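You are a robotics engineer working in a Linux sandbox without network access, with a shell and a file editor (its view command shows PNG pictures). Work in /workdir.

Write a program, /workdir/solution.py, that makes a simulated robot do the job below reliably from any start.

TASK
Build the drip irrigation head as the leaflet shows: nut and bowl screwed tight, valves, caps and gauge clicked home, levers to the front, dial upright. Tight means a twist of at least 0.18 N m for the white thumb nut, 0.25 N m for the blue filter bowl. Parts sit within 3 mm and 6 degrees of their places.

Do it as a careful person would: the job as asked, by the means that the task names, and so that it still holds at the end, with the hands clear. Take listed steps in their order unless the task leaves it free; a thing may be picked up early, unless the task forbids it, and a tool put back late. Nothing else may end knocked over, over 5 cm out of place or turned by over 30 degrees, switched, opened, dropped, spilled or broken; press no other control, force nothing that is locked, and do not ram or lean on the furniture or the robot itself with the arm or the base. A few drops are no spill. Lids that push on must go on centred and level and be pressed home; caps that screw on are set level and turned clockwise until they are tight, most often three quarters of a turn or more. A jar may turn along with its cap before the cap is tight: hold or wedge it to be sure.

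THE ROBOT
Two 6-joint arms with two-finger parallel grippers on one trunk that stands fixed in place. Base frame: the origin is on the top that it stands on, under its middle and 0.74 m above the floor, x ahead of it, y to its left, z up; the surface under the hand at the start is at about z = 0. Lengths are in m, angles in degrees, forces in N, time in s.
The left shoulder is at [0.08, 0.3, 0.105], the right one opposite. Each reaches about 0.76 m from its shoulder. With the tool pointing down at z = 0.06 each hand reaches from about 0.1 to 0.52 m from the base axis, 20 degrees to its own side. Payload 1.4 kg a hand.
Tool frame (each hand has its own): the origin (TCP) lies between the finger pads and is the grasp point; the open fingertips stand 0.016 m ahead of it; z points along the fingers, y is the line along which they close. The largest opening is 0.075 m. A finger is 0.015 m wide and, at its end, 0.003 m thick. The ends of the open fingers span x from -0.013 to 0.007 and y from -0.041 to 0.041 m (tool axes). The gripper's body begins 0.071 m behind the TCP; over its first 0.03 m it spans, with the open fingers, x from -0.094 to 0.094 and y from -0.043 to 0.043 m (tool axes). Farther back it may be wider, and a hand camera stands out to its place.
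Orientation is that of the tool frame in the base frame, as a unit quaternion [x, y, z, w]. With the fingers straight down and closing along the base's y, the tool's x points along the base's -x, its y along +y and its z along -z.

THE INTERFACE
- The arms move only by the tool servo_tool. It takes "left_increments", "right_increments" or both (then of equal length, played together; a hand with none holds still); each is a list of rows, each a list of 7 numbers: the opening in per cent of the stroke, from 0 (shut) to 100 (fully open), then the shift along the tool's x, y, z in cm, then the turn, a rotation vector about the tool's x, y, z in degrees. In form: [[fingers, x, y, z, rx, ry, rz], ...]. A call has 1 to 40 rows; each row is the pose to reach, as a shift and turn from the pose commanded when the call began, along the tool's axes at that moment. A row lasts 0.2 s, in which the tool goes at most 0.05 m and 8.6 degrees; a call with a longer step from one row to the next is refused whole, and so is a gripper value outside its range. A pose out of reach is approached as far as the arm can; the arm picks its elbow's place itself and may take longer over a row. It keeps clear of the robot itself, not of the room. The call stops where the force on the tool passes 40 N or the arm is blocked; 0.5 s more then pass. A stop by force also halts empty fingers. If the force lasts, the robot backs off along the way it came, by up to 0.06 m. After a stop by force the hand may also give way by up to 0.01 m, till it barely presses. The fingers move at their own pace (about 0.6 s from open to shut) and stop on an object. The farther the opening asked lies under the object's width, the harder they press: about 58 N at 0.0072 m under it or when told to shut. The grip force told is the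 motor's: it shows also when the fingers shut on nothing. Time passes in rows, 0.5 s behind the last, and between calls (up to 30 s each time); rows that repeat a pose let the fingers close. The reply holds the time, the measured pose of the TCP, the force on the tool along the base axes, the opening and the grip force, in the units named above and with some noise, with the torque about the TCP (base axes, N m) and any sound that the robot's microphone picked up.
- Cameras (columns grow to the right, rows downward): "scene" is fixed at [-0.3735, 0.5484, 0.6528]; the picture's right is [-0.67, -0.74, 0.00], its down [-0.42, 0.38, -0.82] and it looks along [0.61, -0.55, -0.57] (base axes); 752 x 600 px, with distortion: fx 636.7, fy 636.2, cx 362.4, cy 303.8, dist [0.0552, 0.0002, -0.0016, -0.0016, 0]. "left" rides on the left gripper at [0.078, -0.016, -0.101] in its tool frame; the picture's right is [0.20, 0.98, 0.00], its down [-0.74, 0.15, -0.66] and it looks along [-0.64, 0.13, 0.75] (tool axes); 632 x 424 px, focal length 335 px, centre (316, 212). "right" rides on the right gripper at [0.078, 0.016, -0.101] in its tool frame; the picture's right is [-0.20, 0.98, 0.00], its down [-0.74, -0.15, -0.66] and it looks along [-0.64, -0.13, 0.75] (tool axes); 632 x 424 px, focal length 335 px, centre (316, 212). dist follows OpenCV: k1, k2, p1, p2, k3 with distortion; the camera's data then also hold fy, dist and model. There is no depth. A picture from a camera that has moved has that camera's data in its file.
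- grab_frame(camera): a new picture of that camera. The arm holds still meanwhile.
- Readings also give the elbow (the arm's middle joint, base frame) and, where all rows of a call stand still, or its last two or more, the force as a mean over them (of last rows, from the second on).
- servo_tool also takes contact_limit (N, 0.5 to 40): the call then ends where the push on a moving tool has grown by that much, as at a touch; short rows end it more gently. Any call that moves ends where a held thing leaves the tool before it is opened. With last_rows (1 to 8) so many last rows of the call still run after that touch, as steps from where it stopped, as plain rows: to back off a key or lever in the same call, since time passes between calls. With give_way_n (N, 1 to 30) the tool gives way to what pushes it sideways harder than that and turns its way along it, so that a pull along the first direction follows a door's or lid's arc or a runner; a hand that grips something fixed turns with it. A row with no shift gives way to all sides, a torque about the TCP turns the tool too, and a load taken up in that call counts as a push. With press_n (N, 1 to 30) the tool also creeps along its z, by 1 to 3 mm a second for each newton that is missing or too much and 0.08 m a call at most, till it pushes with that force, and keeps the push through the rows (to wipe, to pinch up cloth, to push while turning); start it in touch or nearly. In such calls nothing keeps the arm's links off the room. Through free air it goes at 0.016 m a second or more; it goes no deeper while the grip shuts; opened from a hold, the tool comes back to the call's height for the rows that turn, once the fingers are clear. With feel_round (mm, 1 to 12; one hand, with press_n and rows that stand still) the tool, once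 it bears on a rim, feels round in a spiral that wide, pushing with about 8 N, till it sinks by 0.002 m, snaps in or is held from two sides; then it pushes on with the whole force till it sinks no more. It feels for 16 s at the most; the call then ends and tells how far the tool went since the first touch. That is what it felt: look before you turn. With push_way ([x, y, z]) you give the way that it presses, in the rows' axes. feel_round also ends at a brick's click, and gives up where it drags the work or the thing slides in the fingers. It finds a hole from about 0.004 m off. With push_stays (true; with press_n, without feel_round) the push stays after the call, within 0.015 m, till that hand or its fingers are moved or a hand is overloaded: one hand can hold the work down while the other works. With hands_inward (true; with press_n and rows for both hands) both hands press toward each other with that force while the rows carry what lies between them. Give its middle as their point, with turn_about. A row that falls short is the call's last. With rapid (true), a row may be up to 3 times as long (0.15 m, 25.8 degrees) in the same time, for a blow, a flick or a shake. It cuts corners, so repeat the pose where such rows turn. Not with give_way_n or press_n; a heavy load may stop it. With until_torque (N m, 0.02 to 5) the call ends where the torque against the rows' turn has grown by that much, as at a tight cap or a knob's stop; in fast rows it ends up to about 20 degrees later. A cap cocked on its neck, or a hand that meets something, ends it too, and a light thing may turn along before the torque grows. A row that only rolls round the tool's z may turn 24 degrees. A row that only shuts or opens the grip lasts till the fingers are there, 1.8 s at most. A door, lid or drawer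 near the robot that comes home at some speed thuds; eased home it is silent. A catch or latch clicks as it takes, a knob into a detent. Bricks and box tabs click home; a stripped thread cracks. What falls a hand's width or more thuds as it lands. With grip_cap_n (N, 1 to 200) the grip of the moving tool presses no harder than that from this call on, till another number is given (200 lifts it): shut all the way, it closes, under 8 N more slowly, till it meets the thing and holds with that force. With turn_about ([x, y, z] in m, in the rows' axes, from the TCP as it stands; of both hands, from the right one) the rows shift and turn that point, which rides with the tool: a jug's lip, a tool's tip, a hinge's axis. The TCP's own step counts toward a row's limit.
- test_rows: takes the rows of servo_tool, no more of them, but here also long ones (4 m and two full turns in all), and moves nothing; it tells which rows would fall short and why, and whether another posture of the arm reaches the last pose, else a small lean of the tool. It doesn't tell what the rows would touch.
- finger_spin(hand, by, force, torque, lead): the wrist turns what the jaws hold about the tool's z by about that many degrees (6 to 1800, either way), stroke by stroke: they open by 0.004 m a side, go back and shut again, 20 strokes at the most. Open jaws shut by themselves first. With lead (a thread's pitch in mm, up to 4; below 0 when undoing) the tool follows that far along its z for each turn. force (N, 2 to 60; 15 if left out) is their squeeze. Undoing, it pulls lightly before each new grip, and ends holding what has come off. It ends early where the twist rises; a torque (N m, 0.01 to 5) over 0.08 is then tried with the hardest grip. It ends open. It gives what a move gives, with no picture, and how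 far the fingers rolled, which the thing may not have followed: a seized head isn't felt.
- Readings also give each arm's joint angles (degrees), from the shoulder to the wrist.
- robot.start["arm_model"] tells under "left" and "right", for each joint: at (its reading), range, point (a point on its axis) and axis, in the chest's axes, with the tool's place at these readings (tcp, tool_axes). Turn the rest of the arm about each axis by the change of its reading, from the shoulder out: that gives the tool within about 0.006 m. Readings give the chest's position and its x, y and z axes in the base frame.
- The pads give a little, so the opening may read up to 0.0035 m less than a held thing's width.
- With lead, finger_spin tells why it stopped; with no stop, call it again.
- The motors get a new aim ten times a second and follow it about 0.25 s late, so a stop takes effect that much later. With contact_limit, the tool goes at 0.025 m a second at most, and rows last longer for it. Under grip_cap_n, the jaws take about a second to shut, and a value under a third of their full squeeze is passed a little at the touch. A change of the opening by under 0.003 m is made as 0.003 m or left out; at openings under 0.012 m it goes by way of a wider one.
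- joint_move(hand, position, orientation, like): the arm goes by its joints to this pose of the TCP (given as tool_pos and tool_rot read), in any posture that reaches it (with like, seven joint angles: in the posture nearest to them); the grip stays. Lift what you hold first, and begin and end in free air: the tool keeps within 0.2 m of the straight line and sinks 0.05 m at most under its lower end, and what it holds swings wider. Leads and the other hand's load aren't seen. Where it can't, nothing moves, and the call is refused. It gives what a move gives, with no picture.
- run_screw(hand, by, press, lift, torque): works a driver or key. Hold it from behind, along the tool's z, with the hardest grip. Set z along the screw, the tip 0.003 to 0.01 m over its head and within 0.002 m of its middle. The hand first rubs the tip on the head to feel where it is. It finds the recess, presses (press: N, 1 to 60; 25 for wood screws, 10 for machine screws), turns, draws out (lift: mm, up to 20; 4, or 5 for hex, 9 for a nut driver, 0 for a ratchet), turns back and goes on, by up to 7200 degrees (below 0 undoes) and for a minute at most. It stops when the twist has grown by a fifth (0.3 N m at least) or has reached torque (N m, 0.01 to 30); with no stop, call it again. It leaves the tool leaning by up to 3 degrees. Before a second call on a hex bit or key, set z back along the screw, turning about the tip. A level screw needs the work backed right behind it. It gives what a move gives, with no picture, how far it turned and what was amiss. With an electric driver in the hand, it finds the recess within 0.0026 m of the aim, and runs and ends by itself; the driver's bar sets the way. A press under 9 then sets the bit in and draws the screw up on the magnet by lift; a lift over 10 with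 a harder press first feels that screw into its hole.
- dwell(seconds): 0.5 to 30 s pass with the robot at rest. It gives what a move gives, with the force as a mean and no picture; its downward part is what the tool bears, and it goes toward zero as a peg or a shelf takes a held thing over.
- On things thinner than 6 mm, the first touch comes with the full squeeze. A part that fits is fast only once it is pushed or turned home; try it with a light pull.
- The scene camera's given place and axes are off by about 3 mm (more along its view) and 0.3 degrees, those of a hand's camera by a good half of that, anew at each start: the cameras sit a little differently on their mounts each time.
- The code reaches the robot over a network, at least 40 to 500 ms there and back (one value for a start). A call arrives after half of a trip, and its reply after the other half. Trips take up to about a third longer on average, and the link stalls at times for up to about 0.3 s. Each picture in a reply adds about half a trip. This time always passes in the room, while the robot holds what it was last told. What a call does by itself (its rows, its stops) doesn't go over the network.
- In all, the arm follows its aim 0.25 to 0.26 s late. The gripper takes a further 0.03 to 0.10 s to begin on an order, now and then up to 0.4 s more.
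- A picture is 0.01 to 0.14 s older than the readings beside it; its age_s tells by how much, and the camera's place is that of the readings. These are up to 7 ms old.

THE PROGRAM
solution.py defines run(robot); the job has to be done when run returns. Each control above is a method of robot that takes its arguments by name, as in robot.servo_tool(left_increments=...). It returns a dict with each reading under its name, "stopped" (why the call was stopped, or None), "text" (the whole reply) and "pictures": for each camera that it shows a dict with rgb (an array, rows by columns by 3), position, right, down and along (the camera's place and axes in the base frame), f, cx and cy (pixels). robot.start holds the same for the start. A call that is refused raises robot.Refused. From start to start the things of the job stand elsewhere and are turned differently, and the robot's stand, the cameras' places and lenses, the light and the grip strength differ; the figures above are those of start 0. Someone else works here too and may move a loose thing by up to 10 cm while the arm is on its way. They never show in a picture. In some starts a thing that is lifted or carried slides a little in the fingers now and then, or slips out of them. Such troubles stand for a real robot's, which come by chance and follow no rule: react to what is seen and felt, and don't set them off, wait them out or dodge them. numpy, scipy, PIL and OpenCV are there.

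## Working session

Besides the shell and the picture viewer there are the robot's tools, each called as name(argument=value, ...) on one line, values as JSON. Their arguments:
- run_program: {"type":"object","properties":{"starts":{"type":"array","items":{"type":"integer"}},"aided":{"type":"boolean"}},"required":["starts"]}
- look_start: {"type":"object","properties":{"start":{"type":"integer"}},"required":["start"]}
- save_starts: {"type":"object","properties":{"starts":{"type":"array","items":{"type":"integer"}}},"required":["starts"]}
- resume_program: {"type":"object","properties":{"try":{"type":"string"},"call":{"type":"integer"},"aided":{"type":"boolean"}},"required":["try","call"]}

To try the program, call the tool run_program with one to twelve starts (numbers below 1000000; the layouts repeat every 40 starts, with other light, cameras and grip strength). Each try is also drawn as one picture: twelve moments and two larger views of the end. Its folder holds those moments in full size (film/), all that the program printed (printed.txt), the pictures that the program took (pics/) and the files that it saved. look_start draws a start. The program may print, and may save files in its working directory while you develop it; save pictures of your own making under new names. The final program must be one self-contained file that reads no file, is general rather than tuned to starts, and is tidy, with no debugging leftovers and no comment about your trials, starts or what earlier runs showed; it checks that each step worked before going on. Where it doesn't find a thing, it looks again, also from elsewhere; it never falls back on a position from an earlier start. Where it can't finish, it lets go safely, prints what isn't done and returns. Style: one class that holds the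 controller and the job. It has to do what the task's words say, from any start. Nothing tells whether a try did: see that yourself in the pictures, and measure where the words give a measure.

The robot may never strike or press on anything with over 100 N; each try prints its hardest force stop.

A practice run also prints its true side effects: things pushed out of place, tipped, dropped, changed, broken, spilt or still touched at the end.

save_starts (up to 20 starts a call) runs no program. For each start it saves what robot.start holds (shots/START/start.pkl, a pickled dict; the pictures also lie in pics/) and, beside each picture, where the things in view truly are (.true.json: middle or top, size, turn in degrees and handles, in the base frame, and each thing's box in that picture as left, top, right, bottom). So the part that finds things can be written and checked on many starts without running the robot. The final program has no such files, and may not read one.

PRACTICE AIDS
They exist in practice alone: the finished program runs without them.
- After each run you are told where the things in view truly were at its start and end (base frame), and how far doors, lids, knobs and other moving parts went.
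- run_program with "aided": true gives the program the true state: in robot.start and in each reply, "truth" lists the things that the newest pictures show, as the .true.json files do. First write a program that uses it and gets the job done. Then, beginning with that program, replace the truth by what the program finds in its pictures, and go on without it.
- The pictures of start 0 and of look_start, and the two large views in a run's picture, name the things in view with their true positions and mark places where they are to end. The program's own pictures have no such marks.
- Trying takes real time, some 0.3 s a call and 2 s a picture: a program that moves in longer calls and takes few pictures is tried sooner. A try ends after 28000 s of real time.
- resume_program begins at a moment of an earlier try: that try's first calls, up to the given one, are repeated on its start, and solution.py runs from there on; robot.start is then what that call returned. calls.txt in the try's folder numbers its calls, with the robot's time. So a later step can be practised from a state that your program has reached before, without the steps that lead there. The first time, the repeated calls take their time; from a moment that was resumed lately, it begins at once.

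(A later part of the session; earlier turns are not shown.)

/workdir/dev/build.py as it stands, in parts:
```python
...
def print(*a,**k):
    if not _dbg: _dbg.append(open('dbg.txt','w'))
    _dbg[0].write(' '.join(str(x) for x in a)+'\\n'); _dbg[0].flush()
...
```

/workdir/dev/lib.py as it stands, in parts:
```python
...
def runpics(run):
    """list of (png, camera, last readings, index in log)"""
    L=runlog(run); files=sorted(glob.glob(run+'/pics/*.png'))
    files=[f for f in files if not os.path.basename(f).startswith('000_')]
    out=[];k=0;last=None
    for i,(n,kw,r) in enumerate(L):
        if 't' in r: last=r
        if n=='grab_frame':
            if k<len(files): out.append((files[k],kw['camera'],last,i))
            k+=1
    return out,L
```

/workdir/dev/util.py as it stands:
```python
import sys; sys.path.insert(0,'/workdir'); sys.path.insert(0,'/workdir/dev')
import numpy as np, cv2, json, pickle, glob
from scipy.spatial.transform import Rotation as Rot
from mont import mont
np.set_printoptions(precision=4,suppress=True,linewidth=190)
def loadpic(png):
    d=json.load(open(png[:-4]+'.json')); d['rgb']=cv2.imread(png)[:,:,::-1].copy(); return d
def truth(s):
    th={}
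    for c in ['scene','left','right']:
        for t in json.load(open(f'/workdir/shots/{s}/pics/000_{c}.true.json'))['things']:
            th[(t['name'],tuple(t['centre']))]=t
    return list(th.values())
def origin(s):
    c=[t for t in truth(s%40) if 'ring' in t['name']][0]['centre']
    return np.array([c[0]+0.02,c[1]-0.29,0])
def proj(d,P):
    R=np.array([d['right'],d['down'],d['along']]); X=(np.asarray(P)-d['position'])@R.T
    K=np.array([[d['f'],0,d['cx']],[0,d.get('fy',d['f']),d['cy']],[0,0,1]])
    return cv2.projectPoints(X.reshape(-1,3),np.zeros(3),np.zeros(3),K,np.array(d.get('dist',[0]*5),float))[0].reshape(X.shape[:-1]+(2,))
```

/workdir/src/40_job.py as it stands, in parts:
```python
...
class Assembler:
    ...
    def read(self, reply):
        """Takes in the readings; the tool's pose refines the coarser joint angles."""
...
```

```bash
cd /workdir/dev; python3 - <<'E'
import json,glob,pickle
for s in (68,56,50):
    run='/workdir/runs/026_start%d'%s
    L=pickle.load(open(run+'/log.pkl','rb')); print(sum(n=='grab_frame' for n,k,r in L),len(glob.glob(run+'/pics/*.png')))
print(open(sorted(glob.glob(run+'/pics/*.json'))[20]).read()[:600]); print([r['pictures'] for n,k,r in L if n=='grab_frame'][3]); print([f[-14:] for f in sorted(glob.glob(run+'/pics/*.png'))][:3],[f[-14:] for f in sorted(glob.glob(run+'/pics/*.png'))][28:40])
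E
```

```text
110 113
123 126
124 127
{"position": [0.326, 0.195, 0.346], "right": [-0.8063, 0.3733, -0.4587], "down": [0.1887, 0.8975, 0.3985], "along": [0.5605, 0.2349, -0.7942], "f": 335.1, "cx": 316.0, "cy": 212.0, "age_s": 0.04}
{'left': {'position': array([0.3755, 0.1582, 0.2826]), 'right': array([ 0.6028, -0.6553,  0.4552]), 'down': array([-0.6891, -0.14  ,  0.711 ]), 'along': array([-0.4022, -0.7424, -0.5359]), 'f': 335.1, 'cx': 316.0, 'cy': 212.0, 'age_s': 0.029}}
['s/000_left.png', '/000_right.png', '/000_scene.png'] ['s/097_left.png', 's/114_left.png', 's/132_left.png', 's/150_left.png', 's/158_left.png', 's/167_left.png', 's/179_left.png', 's/182_left.png', 's/190_left.png', 's/195_left.png', 's/202_left.png', '/205_right.png']
```

```bash
cd /workdir/dev; sed -i "s|files=sorted(glob.glob(run+'/pics/\*.png'))|files=sorted(glob.glob(run+'/pics/*.png'),key=lambda f:int(os.path.basename(f).split('_')[0]))|" lib.py; OMP_NUM_THREADS=1 python3 held.py 026 >/dev/null; OMP_NUM_THREADS=1 python3 /tmp/r7.py
```

```text
[(1, 0.24), (0.75, 0.1), (0.75, -0.1), (0.6, 0), (0.6, -0.2), (0.45, -0.2), (0.75, -0.25)]
cap 16 score [0.56 0.81 0.82 0.9  0.73 0.71 0.69] min [0.09 0.1  0.27 0.33 0.07 0.05 0.12] n [35. 34. 35. 23. 35. 35. 36.] ex [ 0.2  -0.    0.25] ez [0.09 0.48 0.61]
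nut 19 score [0.64 0.75 0.62 0.77 0.6  0.54 0.64] min [0.53 0.6  0.41 0.61 0.41 0.41 0.46] n [83. 83. 83. 60. 82. 82. 83.] ex [-0.68  0.02  0.6 ] ez [ 1.5  -0.13 -0.29]
pack 18 score [0.69 0.73 0.66 0.76 0.69 0.69 0.69] min [0.56 0.58 0.47 0.58 0.47 0.45 0.49] n [118. 118. 118.  91. 118. 118. 118.] ex [0.43 0.41 0.28] ez [-0.95 -0.93 -0.59]
gauge 22 score [0.77 0.78 0.79 0.79 0.75 0.74 0.75] min [0.55 0.5  0.54 0.54 0.32 0.29 0.35] n [245. 220. 220. 218. 246. 246. 245.] ex [-0.15 -0.31 -0.05] ez [0.17 0.42 0.02]
head 15 score [0.6  0.69 0.69 0.66 0.43 0.42 0.42] min [0.38 0.31 0.38 0.39 0.32 0.31 0.32] n [120.  39.  39.  39. 120. 120. 120.] ex [-1.23 -1.39  1.06] ez [ 0.95  1.11 -1.16]
bowl 14 score [0.68 0.73 0.73 0.73 0.69 0.68 0.68] min [0.52 0.62 0.62 0.61 0.58 0.57 0.57] n [300. 240. 240. 240. 301. 301. 302.] ex [-0.2  -0.31 -0.27] ez [-0.14 -0.01 -0.08]
red valve 13 score [0.61 0.6  0.61 0.6  0.55 0.54 0.56] min [0.53 0.55 0.56 0.56 0.52 0.5  0.52] n [166. 154. 162. 135. 175. 174. 176.] ex [-0.85 -0.82 -0.81] ez [0.77 0.67 0.63]
yellow valve 16 score [0.61 0.6  0.6  0.6  0.54 0.53 0.54] min [0.52 0.52 0.49 0.49 0.44 0.42 0.44] n [153. 147. 146. 123. 159. 157. 159.] ex [-0.5  -0.44 -0.56] ez [0.54 0.38 0.58]
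blue valve 14 score [0.57 0.57 0.59 0.58 0.54 0.52 0.54] min [0.52 0.51 0.52 0.51 0.46 0.44 0.47] n [162. 157. 160. 134. 174. 172. 174.] ex [-0.97 -0.75 -0.71] ez [1.06 0.57 0.47]
```

```bash
cd /workdir; grep -hE "inspect (gauge|head|red|blue|yellow|green|cap)" runs/026_start*/dbg.txt | python3 -c "
import sys,re,collections
D=collections.defaultdict(list)
for l in sys.stdin:
    m=re.match(r'\s*inspect (\w+).*score (\S+) n (\d+) \[(.*?)\] (\w+)(?: \| T d=\[(.*?)\] yaw (\S+) tilt (\S+) z (\S+))?',l)
    v=[float(x) for x in m[4].split()]; k=m[1] if m[1] in('gauge','head','cap') else 'valve'
    if m[7]: 
        per=90 if k=='head' else 360; ty=(float(m[7])+90+per/2)%per-per/2; ey=(v[5]+per/2)%per-per/2
        D[k].append('%.2f/z%.0f/%s%.0f:%.0f/t%s'%(float(m[2]),v[2],'' if m[5]=='True' else '?',ey,ty,m[8]) if k!='cap' else '%.2f/z%.0f/t%s/Z%s'%(float(m[2]),v[2],m[8],m[9]))
for k in D: print(k,' '.join(D[k]))
"
```

```text
gauge 0.86/z0/1:1/t0 0.82/z0/-0:0/t0 0.83/z0/1:1/t0 0.82/z1/0:0/t0 0.79/z1/1:1/t0 0.81/z1/-1:-1/t0 0.83/z1/1:0/t0 0.83/z-0/0:0/t0 0.86/z1/-1:0/t0
cap 0.93/z1/t0/Z155 0.86/z0/t0/Z155 0.85/z1/t0/Z155 0.84/z1/t0/Z155 0.84/z1/t0/Z155 0.90/z0/t0/Z155 0.95/z-0/t0/Z155 0.94/z0/t0/Z155
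valve 0.74/z2/0:0/t2 0.67/z2/0:-1/t0 0.76/z2/-0:-1/t2 0.59/z2/0:-1/t0 0.75/z3/1:0/t1 0.61/z2/1:0/t1 0.78/z2/0:0/t1 0.61/z2/-1:1/t1 0.72/z2/-1:-2/t0 0.62/z2/1:2/t1 0.77/z0/-2:-1/t0 0.57/z1/-2:-2/t0 0.67/z1/-1:-2/t2 0.62/z2/1:2/t1 0.75/z1/-1:0/t1 0.52/z1/0:2/t2 0.73/z1/-0:-1/t0 0.69/z2/1:0/t1 0.81/z2/0:0/t0 0.62/z2/-0:-1/t1 0.74/z2/0:0/t0 0.68/z3/0:-1/t1 0.79/z3/-1:-1/t1 0.55/z1/-1:0/t0 0.74/z1/-0:-1/t1 0.67/z2/-1:-2/t3 0.76/z2/1:0/t2 0.58/z2/1:0/t1 0.72/z1/-2:0/t2 0.62/z1/-0:-1/t2 0.71/z1/0:-1/t1 0.53/z2/1:0/t1 0.74/z1/0:0/t0 0.66/z2/-0:-1/t1 0.77/z2/-0:-1/t1 0.59/z2/-3:-1/t1
head 0.69/z1/?-0:1/t1 0.76/z2/-3:-1/t2 0.71/z3/8:3/t1 0.84/z2/-3:1/t1 0.80/z1/-0:1/t1 0.82/z2/0:0/t1 0.70/z3/?0:1/t0 0.74/z1/0:1/t0 0.75/z0/0:0/t0 0.73/z1/?0:2/t0 0.77/z2/0:-1/t0 0.77/z2/?-0:0/t1 0.85/z2/0:0/t0 0.86/z2/0:1/t1 0.74/z3/?0:1/t1 0.72/z-0/0:1/t1 0.82/z1/3:0/t1 0.65/z1/?0:2/t0 0.76/z2/0:1/t2
```

```bash
cd /workdir && wc -l src/* && cat src/00_head.py src/10_models.py
```

```text
   102 src/00_head.py
   169 src/10_models.py
   278 src/20_vision.py
    73 src/25_find.py
   231 src/26_parts.py
   224 src/30_arm.py
   543 src/40_job.py
   143 src/50_plan.py
   412 src/60_do.py
     4 src/90_run.py
  2179 total
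"""Builds the drip irrigation head of the leaflet with a two-armed robot."""
from types import SimpleNamespace

import cv2
import numpy as np
from scipy.spatial import ConvexHull
from scipy.spatial.transform import Rotation

MM = 0.001
DEG = np.pi / 180
X, Y, Z = np.eye(3)


# ---------------------------------------------------------------- poses

def turn(vector):
    """Rotation matrix of a rotation vector."""
    return cv2.Rodrigues(np.asarray(vector, float))[0]


def about(axis, angle):
    """Rotation matrices about the axis of that number."""
    result = np.zeros(np.shape(angle) + (3, 3))
    i, j = (axis + 1) % 3, (axis + 2) % 3
    result[..., axis, axis] = 1
    result[..., i, i] = result[..., j, j] = np.cos(angle)
    result[..., j, i] = np.sin(angle)
    result[..., i, j] = -result[..., j, i]
    return result


def turn_vector(matrix):
    return Rotation.from_matrix(matrix.reshape(-1, 3, 3)).as_rotvec().reshape(matrix.shape[:-1])


def pose(position=(0, 0, 0), axes=np.eye(3)):
    result = np.zeros(np.broadcast_shapes(np.shape(position)[:-1], np.shape(axes)[:-2]) + (4, 4))
    result[..., :3, :3], result[..., :3, 3], result[..., 3, 3] = axes, position, 1
    return result


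def inverse(p):
    back = np.swapaxes(p[..., :3, :3], -1, -2)
    return pose(-(back @ p[..., :3, 3:])[..., 0], back)


def apply(p, points):
    if p.ndim == 2:
        return np.asarray(points) @ p[:3, :3].T + p[:3, 3]
    return np.asarray(points) @ np.swapaxes(p[..., :3, :3], -1, -2) + p[..., None, :3, 3]


def shifted(p, shift):
    return pose(p[..., :3, 3] + shift, p[..., :3, :3])


def nudged(p, twist):
    """The pose shifted by twist[:3] and turned about its origin by twist[3:] (base axes)."""
    return pose(p[:3, 3] + twist[:3], turn(twist[3:]) @ p[:3, :3])


def twist_between(start, end):
    turned = turn_vector(end[..., :3, :3] @ np.swapaxes(start[..., :3, :3], -1, -2))
    return np.concatenate([end[..., :3, 3] - start[..., :3, 3], turned], -1)


def motion(pivot, twist):
    """The change of frame that a twist about the pivot makes."""
    return nudged(pose(pivot), twist) @ pose(-np.asarray(pivot))


def length(v):
    return np.linalg.norm(v, axis=-1)


def unit(v):
    v = np.asarray(v, float)
    return v / (length(v)[..., None] + 1e-12)


def angle_between(a, b):
    return np.arctan2(length(np.cross(a, b)), (np.asarray(a) * b).sum(-1))


def wrap(angle, period=2 * np.pi):
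    return (angle + period / 2) % period - period / 2


def heading(angle):
    return about(2, angle)[..., 0]


def spread(*sigmas):
    return np.diag(np.square(np.concatenate([np.atleast_1d(s) for s in sigmas]).astype(float)))


def spread_at(covariance, frame, point):
    """A twist's covariance, given about a frame's origin in its axes, as it is about the point in base axes."""
    change = np.kron(np.eye(2), frame[:3, :3])
    change[:3, 3:] = np.cross(frame[:3, :3], point - frame[:3, 3], axis=0)
    return change @ covariance @ change.T


# ---------------------------------------------------------------- shapes (in mm)

COLOURS = {"bench": (185, 172, 140), "orange": (225, 128, 48), "rubber": (165, 62, 45), "wood": (180, 132, 80),
           "grey": (82, 82, 85), "black": (45, 44, 44), "white": (215, 210, 200), "steel": (150, 150, 155),
           "red": (185, 50, 45), "blue": (48, 88, 175), "yellow": (205, 165, 45), "green": (42, 122, 55),
           "bowl": (75, 120, 175), "brass": (170, 135, 60)}
SOLID = np.dtype([("centre", float, 3), ("axes", float, (3, 3)), ("half", float, 3), ("round", bool),
                  ("bore", float), ("colour", float, 3), ("shiny", bool), ("traced", bool), ("top_light", float)])


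def rod(span, radius, colour, at=(0, 0), bore=0.0, axis=2, traced=True):
    """A cylinder along an axis; at holds its place along the two axes that follow."""
    axes = np.roll(np.eye(3), (axis + 1) % 3, 0)
    centre = axes @ [at[0], at[1], np.mean(span)] * MM
    half = np.array([radius, radius, (span[1] - span[0]) / 2]) * MM
    return np.array([(centre, axes, half, True, bore * MM, COLOURS[colour], colour == "steel", traced, 0.24)], SOLID)


def block(xs, ys, zs, colour, traced=True):
    spans = np.array([xs, ys, zs], float) * MM
    half = np.abs(spans[:, 1] - spans[:, 0]) / 2
    return np.array([(spans.mean(1), np.eye(3), half, False, 0, COLOURS[colour], colour == "steel", traced, 0.24)], SOLID)


def joined(*shapes):
    return np.concatenate(shapes) if shapes else np.zeros(0, SOLID)


def placed(shape, p):
    result = shape.copy()
    result["centre"] = apply(p, shape["centre"])
    result["axes"] = p[:3, :3] @ shape["axes"]
    return result



def beam(start, end, radius, colour="black"):
    """A cylinder between two points that are given in metres."""
    way = unit(end - start)
    across = unit(np.cross(way, [0.6, 0.48, 0.64]))
    shape = rod((0, length(end - start) / MM), radius, colour, traced=False)
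    return placed(shape, pose(start, np.c_[across, np.cross(way, across), way]))


def distance_to(solids, points, limit=0.09):
    """Distance from each point to the nearest solid, told exactly up to the limit."""
    result = np.full(len(points), limit)
    if not len(points):
        return result
    extent = np.einsum("nij,nj->ni", np.abs(solids["axes"]), solids["half"]) + limit
    low, high = solids["centre"] - extent, solids["centre"] + extent
    x, y, z = np.ascontiguousarray(points.T)
    for k in np.nonzero(((low < points.max(0)) & (high > points.min(0))).all(1))[0]:
        near = np.nonzero((z < high[k, 2]) & (x > low[k, 0]) & (x < high[k, 0]) & (y > low[k, 1]) & (y < high[k, 1]))[0]
        local = np.abs((points[near] - solids["centre"][k]) @ solids["axes"][k])
        if solids["round"][k]:
            local[:, 0], local[:, 1] = np.hypot(local[:, 0], local[:, 1]), 0
        beyond = local - solids["half"][k]
        result[near] = np.minimum(result[near], length(np.maximum(beyond, 0)) + np.minimum(beyond.max(1), 0))
    return result


# The manifold's middle is the origin of the fixtures, and the middle of its foot that of a part.
FILTER_Y, GAUGE_Y = 135, 50
SOCKET_Y = {"red": -20, "blue": -72, "yellow": -124, "green": -176}
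RACK_HOLES = np.array([[130, y, 8] for y in (-45, -125, -190, -255, -320)]) * MM
RING_STAND = np.array([-20, 290, 12]) * MM
BENCH_TOP = np.array([[-360, -585], [500, 585]]) * MM
FIXTURES = joined(
    block((-44.2, 44.2), (-219.5, 219.5), (0, 7.1), "steel"),
    rod((-196.8, 190.7), 14, "grey", (24, 0), axis=1),
    rod((190.7, 215.1), 16.2, "blue", (24, 0), axis=1),
    rod((-212.9, -196.8), 16.1, "grey", (24, 0), axis=1),
    rod((7.1, 48.4), 31.9, "grey", (0, FILTER_Y)),
    rod((48.4, 70), 24.4, "grey", (0, FILTER_Y)),
    rod((70, 124.5), 7.7, "black", (0, FILTER_Y)),
    rod((124.5, 137.3), 3.8, "black", (0, FILTER_Y)),
    rod((30, 56.6), 12, "grey", (0, GAUGE_Y), 6.5),
    *[rod((30, 41.4), 12, "grey", (0, y)) for y in SOCKET_Y.values()],
    *[rod((41.4, 57), 12.3, colour, (0, y), 6.5) for colour, y in SOCKET_Y.items()],
    *[block((13.2 * side, 23 * side), (y - 5, y + 5), (7.1, 28.8), "black") for side in (-1, 1) for y in (87, -46, -150)],
    block((114, 146), (-340.3, -19.7), (0, 21.3), "wood"),
    block((118.6, 141.4), (-19.7, 1.2), (0, 2.8), "steel"),
    block((118.6, 141.4), (-361.2, -340.3), (0, 2.8), "steel"),
    rod((0, 10.6), 27, "wood", (-20, 290)),
    rod((10.6, 15.9), 21.2, "wood", (-20, 290)),
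    block((-31.4, -8.6), (242.5, 337.5), (0, 2.8), "steel"))


def lowest_point(shape):
    """Height of the shape's lowest point."""
    slope = np.abs(shape["axes"][:, 2]) * shape["half"]
    reach = np.where(shape["round"], length(slope[:, :2]) + slope[:, 2], slope.sum(1))
    return (shape["centre"][:, 2] - reach).min()


def part_kind(name, colour, shape, height, width, grip, free, rests, turns=0, squeeze=200, rolls=(0,), racked=False):
    """A kind of part, known by its colour.

    It is gripped across its width at the height grip, and the fingertips may go where its height lies within
    free. It rests on the bench at the tilts given and looks the same in so many turns about its axis (0 for any).
    """
    resting = []
    for tilt in rests:
        for roll in rolls if tilt % 180 else (0,):
            p = pose(axes=about(1, tilt * DEG) @ about(2, roll * DEG)) @ pose([0, 0, -height / 2 * MM])
            resting.append(shifted(p, -lowest_point(placed(shape, p)) * Z))
    return SimpleNamespace(name=name, colour=colour, shape=shape, height=height * MM, width=width * MM, grip=grip * MM,
                           free=np.array(free) * MM, rests=resting, turns=turns, squeeze=squeeze, racked=racked,
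                           lever=len(rolls) > 1, middle=np.array([0, 0, height / 2]) * MM)


def valve_kind(colour):
    shape = joined(rod((0, 14.2), 6.1, "black"), rod((14.2, 39.4), 11.1, "black"), rod((39.4, 54.9), 11.2, colour),
                   rod((54.9, 66.3), 5.6, "black"), rod((-17.1, -5), 7.5, colour, (0, 26.3), axis=0),
                   block((-26.1, -17.1), (-2.1, 2.1), (16.3, 37.8), colour))
    return part_kind(colour + " valve", colour, shape, 68, 23, 47, (39, 90), (90, 0), turns=1,
                     rolls=(-100, 0, 100), racked=True)


RING = part_kind("ring", "rubber", rod((0, 5.5), 29.4, "rubber", bore=24.9), 6, 4.5, 4, (-3, 6), (0,))
PACK = part_kind("pack", "orange", rod((0, 13.2), 20.8, "orange", bore=8.4), 14, 42, 8, (0, 14), (0, 90), squeeze=20)
NUT = part_kind("nut", "white", rod((0, 14), 18, "white", bore=3.9), 15, 36, 8, (0, 15), (0, 90), squeeze=35)
CAP = part_kind("cap", "white", joined(rod((0, 11), 11.4, "white", bore=6.5), rod((11, 16.5), 11.4, "white")),
                18, 23, 9, (0, 18), (0, 90, 180))
BOWL = part_kind("bowl", "bowl", joined(rod((0, 22.3), 29.2, "black", bore=25), rod((22.3, 94.6), 28.2, "bowl"),
                                        rod((94.6, 97.1), 28.2, "black"), rod((97.1, 109.4), 6.7, "black")),
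                 111, 57, 66, (0, 111), (0, 90.7))
GAUGE = part_kind("gauge", "black", joined(rod((0, 13.2), 6.2, "brass"), rod((13.2, 27.2), 9, "brass"),
                                           rod((27.2, 43.4), 23.6, "black"), rod((43.4, 43.8), 21.7, "white")),
                  44, 48, 35, (14, 44), (0, 57, 90, 180), turns=1, racked=True)
HEAD = part_kind("head", "black", joined(rod((0, 13), 12.6, "black", bore=6.5), rod((13, 20.8), 12.6, "black"),
                                         *[rod((20.8, 31), 1.7, "black", (x, y)) for x in (-5.5, 5.5) for y in (-5.5, 5.5)]),
                 32, 26, 11, (0, 32), (0, 90, 180), turns=4)
VALVES = {colour: valve_kind(colour) for colour in SOCKET_Y}
KINDS = (BOWL, *VALVES.values(), RING, PACK, GAUGE, HEAD, NUT, CAP)

MAST = joined(rod((0, 50), 52, "steel", traced=False), rod((50, 100), 40, "black", traced=False),
              beam(np.array([0, 0, 0.07]), np.array([-0.3, 0, 0.75]), 30))
ARM_FOOT = joined(rod((0, 150), 46, "black", (8, 0), traced=False), block((-42, 42), (-104, 104), (0, 8), "black", False))
FOOT_GUARD = block((-45, 45), (-110, 110), (0, 60), "black", False)
HAND = joined(block((-95, 10), (-70, 70), (-100, -55), "black", False), block((-45, 10), (-55, 55), (-55, 18), "black", False),
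              rod((-170, -100), 42, "black", (-44, 0), traced=False), block((10, 102), (-38, 38), (-126, -84), "black", False))

LEAFLET_LEAN = pose(axes=about(1, 28 * DEG))
LEAFLET = joined(placed(block((-3, 12), (-213, 213), (0, 302), "white", False), LEAFLET_LEAN),
                 block((120, 195), (-213, 213), (0, 215), "white", False),
                 block((5, 195), (-213, 213), (0, 10), "white", False))
LEAFLET_PRINT = (" .+...++.........+...       ",
                 " ...  ...... ..  ....       ",
                 ".     ..    ...    ++     ..",
                 "                            ",
                 "          +                 ",
                 " ##++.    +                 ",
                 "   ..+. .+#..  .+..    +.   ",
                 "      ....++++   .. .  .. . ",
                 ".    .++  .+.... ....     # ",
                 " ..                         ",
                 " ..      .     + .+.  . ... ",
                 " +.      ...  .#+... +#++.. ",
                 " ..+++. .#+..    ..+   ..+. ",
                 "     ..  ...+.......        ",
                 "    #         .. .          ",
                 "   .#  .      ............. ",
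                 "   ##++++++   +####+####### ",
                 "  .########   +############ ",
                 "     ..+###+  ............  ",
                 "... ........................")
```

```bash
cd /workdir && cat src/30_arm.py
```

```text
# ---------------------------------------------------------------- the arms

JOINT_AXES = (2, 1, 1, 1, 0, 2)
LINKS = np.array([[20, 0, 0], [0, 0, 264], [-60, 0, 245], [0, 0, 74], [0, 0, 0], [44, 0, 166.3]]) * MM
LOWEST = np.array([-120, -80, 14, -87, -85, -117]) * DEG
HIGHEST = np.array([120, 110, 172, 87, 85, 117]) * DEG
STIFFNESS = np.array([80, 80, 80, 10, 10, 10.0])
FRICTION = np.array([0.35, 0.9, 0.85, 0.65, 0.6, 0.55]) * DEG
RUN_UP = np.array([0.6, 1.0, 1.0, 1.0, 0.8, 0.8]) * DEG
BACKLASH = 0.15 * DEG
FLEX = 0.27 * MM
STROKE = 0.075
PADS = np.array([0, 0, 8]) * MM
FINGERTIP_BALLS = 18
SPINS = np.arange(0, 360, 15) * DEG
SEEK = np.vstack([np.zeros((2, 3)), 0.002 * heading(np.arange(5) * 144 * DEG)])
UNITS = np.r_[[MM] * 3, [DEG] * 3]  # dev

# How far the truth may lie from the readings: the joints' zeros, sag, play and scale, then the places of
# the arm's foot and of its camera. What they leave unexplained changes from posture to posture.
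ERROR_SPREAD = np.r_[np.array([1.2, 1.5, 1.5, 2.5, 2.5, 3]) * DEG, np.array([0.01, 0.1, 0.1, 0.4, 0.4, 0.4]) * DEG,
                     np.full(6, 0.15 * DEG), np.full(6, 0.002), np.array([8, 8, 4]) * MM, np.array([0.7, 0.7, 1]) * DEG,
                     np.full(3, 1.7 * MM), np.full(3, 0.2 * DEG)]
UNEXPLAINED = spread([0.5 * MM] * 3, [0.12 * DEG] * 3)


def forward(base, q):
    """Tool poses for the joint angles, with a point on each joint's axis and its direction."""
    point, axes, points, ways = np.broadcast_to(base, q.shape[:-1] + (3,)), np.eye(3), [], []
    for joint, axis in enumerate(JOINT_AXES):
        axes = axes @ about(axis, q[..., joint])
        points.append(point)
        ways.append(axes[..., axis])
        point = point + axes @ LINKS[joint]
    return pose(point, axes), np.stack(points, -2), np.stack(ways, -2)


def backward(base, tool):
    """Joint angles for tool poses, elbow up. A pose out of reach gives a stretched arm."""
    axes = tool[..., :3, :3]
    wrist = tool[..., :3, 3] - axes @ LINKS[5] - base
    yaw = np.arctan2(wrist[..., 1], wrist[..., 0])
    local = about(2, -yaw) @ axes
    pitch = np.arctan2(local[..., 0, 2], local[..., 2, 2]) % (2 * np.pi)
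    out = length(wrist[..., :2]) - LINKS[0, 0] - LINKS[3, 2] * np.sin(pitch)
    up = wrist[..., 2] - LINKS[3, 2] * np.cos(pitch)
    upper, fore = length(LINKS[1:3])
    bend = np.arccos(np.clip((out ** 2 + up ** 2 - upper ** 2 - fore ** 2) / (2 * upper * fore), -1, 1))
    shoulder = np.arctan2(out, up) - np.arctan2(fore * np.sin(bend), upper + fore * np.cos(bend))
    elbow = bend - np.arctan2(LINKS[2, 0], LINKS[2, 2])
    return np.stack([yaw, shoulder, elbow, pitch - shoulder - elbow, -np.arcsin(np.clip(local[..., 1, 2], -1, 1)),
                     np.arctan2(local[..., 1, 0], local[..., 1, 1])], -1)


def jacobian(base, q, pivot=None):
    """Twist about the pivot, or about the tool, that a turn of each joint makes."""
    tool, points, ways = forward(base, q)
    pivot = tool[..., :3, 3] if pivot is None else pivot
    return np.swapaxes(np.concatenate([np.cross(ways, pivot[..., None, :] - points), ways], -1), -1, -2)


def raised(q, angle):
    """The posture with the shoulder turned up by that angle."""
    return np.clip(q - angle * np.eye(6)[1], LOWEST, HIGHEST)


def parked_posture(arm, swing=55 * DEG):
    return np.array([swing * arm.side, -20 * DEG, 100 * DEG, 70 * DEG, 0, 0])


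def room_in_joints(q):
    """Angle that is left to the nearest end of a joint's range."""
    return np.minimum(q - LOWEST, HIGHEST - q).min(-1) - np.maximum(35 * DEG - q[..., 2], 0)


def error_causes(q, play):
    """What each joint's error grows with: nothing, its load, its last way of turning and its angle."""
    tool, points, ways = forward(np.zeros(3), q)
    centres = np.stack([points[..., 1, :], points[..., 1:3, :].mean(-2), points[..., 2:4, :].mean(-2),
                        points[..., 3, :], points[..., 4, :], points[..., 5, :] + 0.07 * tool[..., :3, 2]], -2)
    masses = np.array([0, 1.5, 1.0, 0.45, 0.4, 0.7])[:, None]
    beyond = np.cumsum((masses * centres)[..., ::-1, :], -2)[..., ::-1, :] - np.cumsum(masses[::-1], 0)[::-1] * points
    load = (np.cross(beyond, -9.81 * Z) * ways).sum(-1)
    return np.stack([np.ones_like(q), load, play + 0 * q, q - np.array([0, 30, 90, 50, 0, 0]) * DEG], -2)


def true_angles(errors, q, play):
    return q + (errors[:24].reshape(4, 6) * error_causes(q, play)).sum(-2)


def camera_model(arm, q, play, pivot):
    """Camera poses by the arm's error model, and the twist about the pivot that each error adds."""
    angles = true_angles(arm.errors, q, play)
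    tool = motion(arm.base, arm.errors[24:30]) @ forward(arm.base, angles)[0]
    camera = tool @ nudged(arm.mount, arm.errors[30:])
    by_joint = jacobian(arm.base, angles, pivot)[..., None, :] * error_causes(q, play)[..., None, :, :]
    slopes = [by_joint.reshape(q.shape[:-1] + (6, 24))]
    for origin, axes in ((arm.base, np.eye(3) + 0 * tool[..., :3, :3]), (camera[..., :3, 3], tool[..., :3, :3])):
        swing = np.cross(axes, (pivot - origin)[..., None], axis=-2)
        slopes += [np.concatenate([axes, 0 * axes], -2), np.concatenate([swing, axes], -2)]
    return camera, np.concatenate(slopes, -1)


def calibrate(arm):
    """Fits the arm's error model to all that its camera has seen of the fixtures."""
    q, play, pivot, guess, information, pull = (np.array(column) for column in zip(*arm.sightings))
    blur = np.linalg.inv(np.eye(6) + information @ UNEXPLAINED)
    weight, prior = blur @ information, np.diag(ERROR_SPREAD ** -2.0)
    for _ in range(3):
        camera, slopes = camera_model(arm, q, play, pivot)
        drift = twist_between(pose(pivot), camera @ inverse(guess) @ pose(pivot))
        left = pull - np.einsum("nij,nj->ni", information, drift)
        force = np.einsum("nij,nj->ni", blur, left)
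        strain = np.einsum("ni,nij,nj->n", force, np.linalg.pinv(weight, 1e-9), force)
        trust = 1 / (1 + strain / 30) if len(q) > 3 else np.ones(len(q))
        trust[-1] = max(trust[-1], 0.3)
        arm.doubt = np.linalg.inv(prior + np.einsum("n,nia,nij,njb->ab", trust, slopes, weight, slopes, optimize=True))
        step = arm.doubt @ (np.einsum("n,nia,ni->a", trust, slopes, force) - prior @ arm.errors)
        arm.errors = arm.errors + step
    rest = np.linalg.solve(information[-1] + np.linalg.inv(UNEXPLAINED), left[-1] - information[-1] @ slopes[-1] @ step)
    arm.local = SimpleNamespace(q=q[-1], pivot=pivot[-1], twist=rest)


def hand_balls(gap, side):
    """Balls (x, y, z and radius, in the tool frame) that cover the fingers, the gripper and its camera."""
    finger = [(x, y, z, r) for z, y, r, xs in ((12.5, 1.5, 1.5, (-5, 0, 5.5)), (5, 2, 2.5, (-10, -3, 4.5)),
                                              (-4, 3, 3.5, (-17, -7, 3.5)), (-18, 4.5, 5, (-26, -12, 2)),
                                              (-34, 7.5, 8, (-36, -18, -1)), (-52, 11, 11.5, (-48, -26, -4)))
              for x in xs]
    balls = [(x, sign * (y + gap / 2 / MM), z, r) for x, y, z, r in finger for sign in (-1, 1)]
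    balls += [(x, y, -82, 16) for x in (-79, -47, -14) for y in (-28, 0, 28)]
    balls += [(-44, 0, z, 36) for z in (-110, -140)]
    balls += [(80, -16 * side, -104, 21), (48, -11 * side, -108, 12), (20, -6 * side, -108, 12)]
    return np.array(balls) * MM


def link_balls(points):
    """Centres and radii of balls that cover the arm from its upper link to its wrist."""
    shares = ((1, 0.7, 42), (2, 0, 52), (2, 0.33, 45), (2, 0.66, 40), (3, 0, 46), (4, 0, 58))
    centres = [points[..., k, :] + share * (points[..., k + 1, :] - points[..., k, :]) for k, share, _ in shares]
    return np.stack(centres, -2), np.array([radius for _, _, radius in shares]) * MM


def hull_planes(points):
    planes = ConvexHull(np.array(points) * MM).equations
    return planes[np.unique(planes.round(4), axis=0, return_index=True)[1]]


def hand_screens(tool, gap):
    """The fingers and their carriage as convex sets of planes: what they hide from the hand's camera."""
    levels = ((17.5, (-8, 9), 4.5), (-12, (-31, 9), 9), (-55, (-62, 9), 26), (-72, (-62, 9), 28))
    screens = [hull_planes([(x, y, z) for x in (-95, 8) for y in (-75, 75) for z in (-61, -92)])]
    for sign in (-1, 1):
        for section in (levels[:2], levels[1:]):
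            screens.append(hull_planes([(x, sign * (gap / 2 / MM + y), z)
                                        for z, xs, thick in section for x in xs for y in (-1.5, thick)]))
    return [planes @ inverse(tool) for planes in screens]


def load_balls(kind, grasp):
    heights = np.arange(0.003, kind.height, 0.015)
    radius = kind.shape["half"][:, :2].max()
    return np.c_[apply(grasp, np.outer(heights, Z)), np.full(len(heights), max(radius, 0.014))]


def grasps_of(kind):
    """Tool poses in the part's frame, by their turn about its axis and their tilt, and what speaks against each.

    The fingers close across the part's axis, or on the ends of a short part. The ring is taken by its wall,
    with either finger inside.
    """
    if kind is RING:
        sides = pose([[0, 0.026, -0.0133], [0, -0.026, -0.0133]])
        return pose(0.004 * Z, about(2, SPINS) @ about(1, np.pi))[:, None] @ sides, np.zeros((len(SPINS), 2))
    spin, tilt = lattice(SPINS, np.arange(-175, 181, 5) * DEG).T
    beyond = 0.0015 + 0.006 * np.abs(np.cos(tilt)) + 0.007 * np.abs(np.sin(tilt))
    height = np.where(np.cos(tilt) >= 0, np.maximum(kind.grip, kind.free[0] + beyond),
                      np.minimum(kind.grip, kind.free[1] - beyond))
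    tools = pose(np.outer(height, Z), about(2, spin) @ about(1, np.pi - tilt)) @ pose(-PADS)
    balls = hand_balls(kind.width + 0.008, 0)
    room = distance_to(kind.shape, apply(tools, balls[:, :3]).reshape(-1, 3)).reshape(len(tools), -1) - balls[:, 3]
    costs = np.where(room.min(1) > 0, 2 * np.maximum(1 - room.min(1) / 0.003, 0), np.inf)
    costs += 1.5 * kind.lever * (1 - np.cos(spin))
    tools, costs = tools.reshape(len(SPINS), -1, 4, 4), costs.reshape(len(SPINS), -1)
    if kind.height > 0.04:
        return tools, costs
    endwise = pose(kind.middle, about(2, SPINS)[:, None] @ about(0, np.array([-90, 90]) * DEG)) @ pose(-PADS)
    return np.concatenate([tools, endwise], 1), np.c_[costs, np.full((len(SPINS), 2), 3.0)]


def span_of(kind, grasp):
    """How thick the part is between the fingers."""
    return kind.height if abs(grasp[2, 1]) > 0.7 and kind is not RING else kind.width


def opening_for(kind, grasp):
    return 0.022 if kind is RING else min(span_of(kind, grasp) + 0.014, STROKE)


def centred(kind, held):
    """A part's pose in the tool frame once the closing fingers have lined it up."""
    if kind is RING:
        return shifted(held, (np.sign(held[1, 3]) * 0.0265 - held[1, 3]) * Y)
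    axis = held[:3, 2]
    endwise = abs(axis[1]) > 0.7
    aligned = unit(axis * ([0, 1, 0] if endwise else [1, 0, 1]))
    pinched = held[:3, 3] + axis * (kind.height / 2 if endwise else (PADS - held[:3, 3]) @ axis)
    return motion(pinched, np.r_[-pinched[1] * Y, np.cross(axis, aligned)]) @ held


def drawn_back(tool):
    """The tool's pose a hand's width up and back, from where its camera sees the place that it was at."""
    return shifted(tool, 0.02 * Z + 0.038 * unit(Z - tool[:3, 2]))


def make_place(kind, p, rims=(), final=False, pushed=False):
    """Where a part can rest, with the heights of the rims that it passes on its way there and the turns it may not have."""
    fits = np.array([lowest_point(placed(kind.shape, p @ pose(axes=about(2, spin)))) > -0.002 for spin in SPINS])
    if final and kind.turns:
        fits = np.arange(len(SPINS)) % (len(SPINS) // kind.turns) == 0
    return SimpleNamespace(kind=kind, pose=p, rims=list(rims), final=final, pushed=pushed, barred=np.where(fits, 0, np.inf),
                           rise=max([0.02] + [rim + 0.008 - p[2, 3] for rim in rims]))
```

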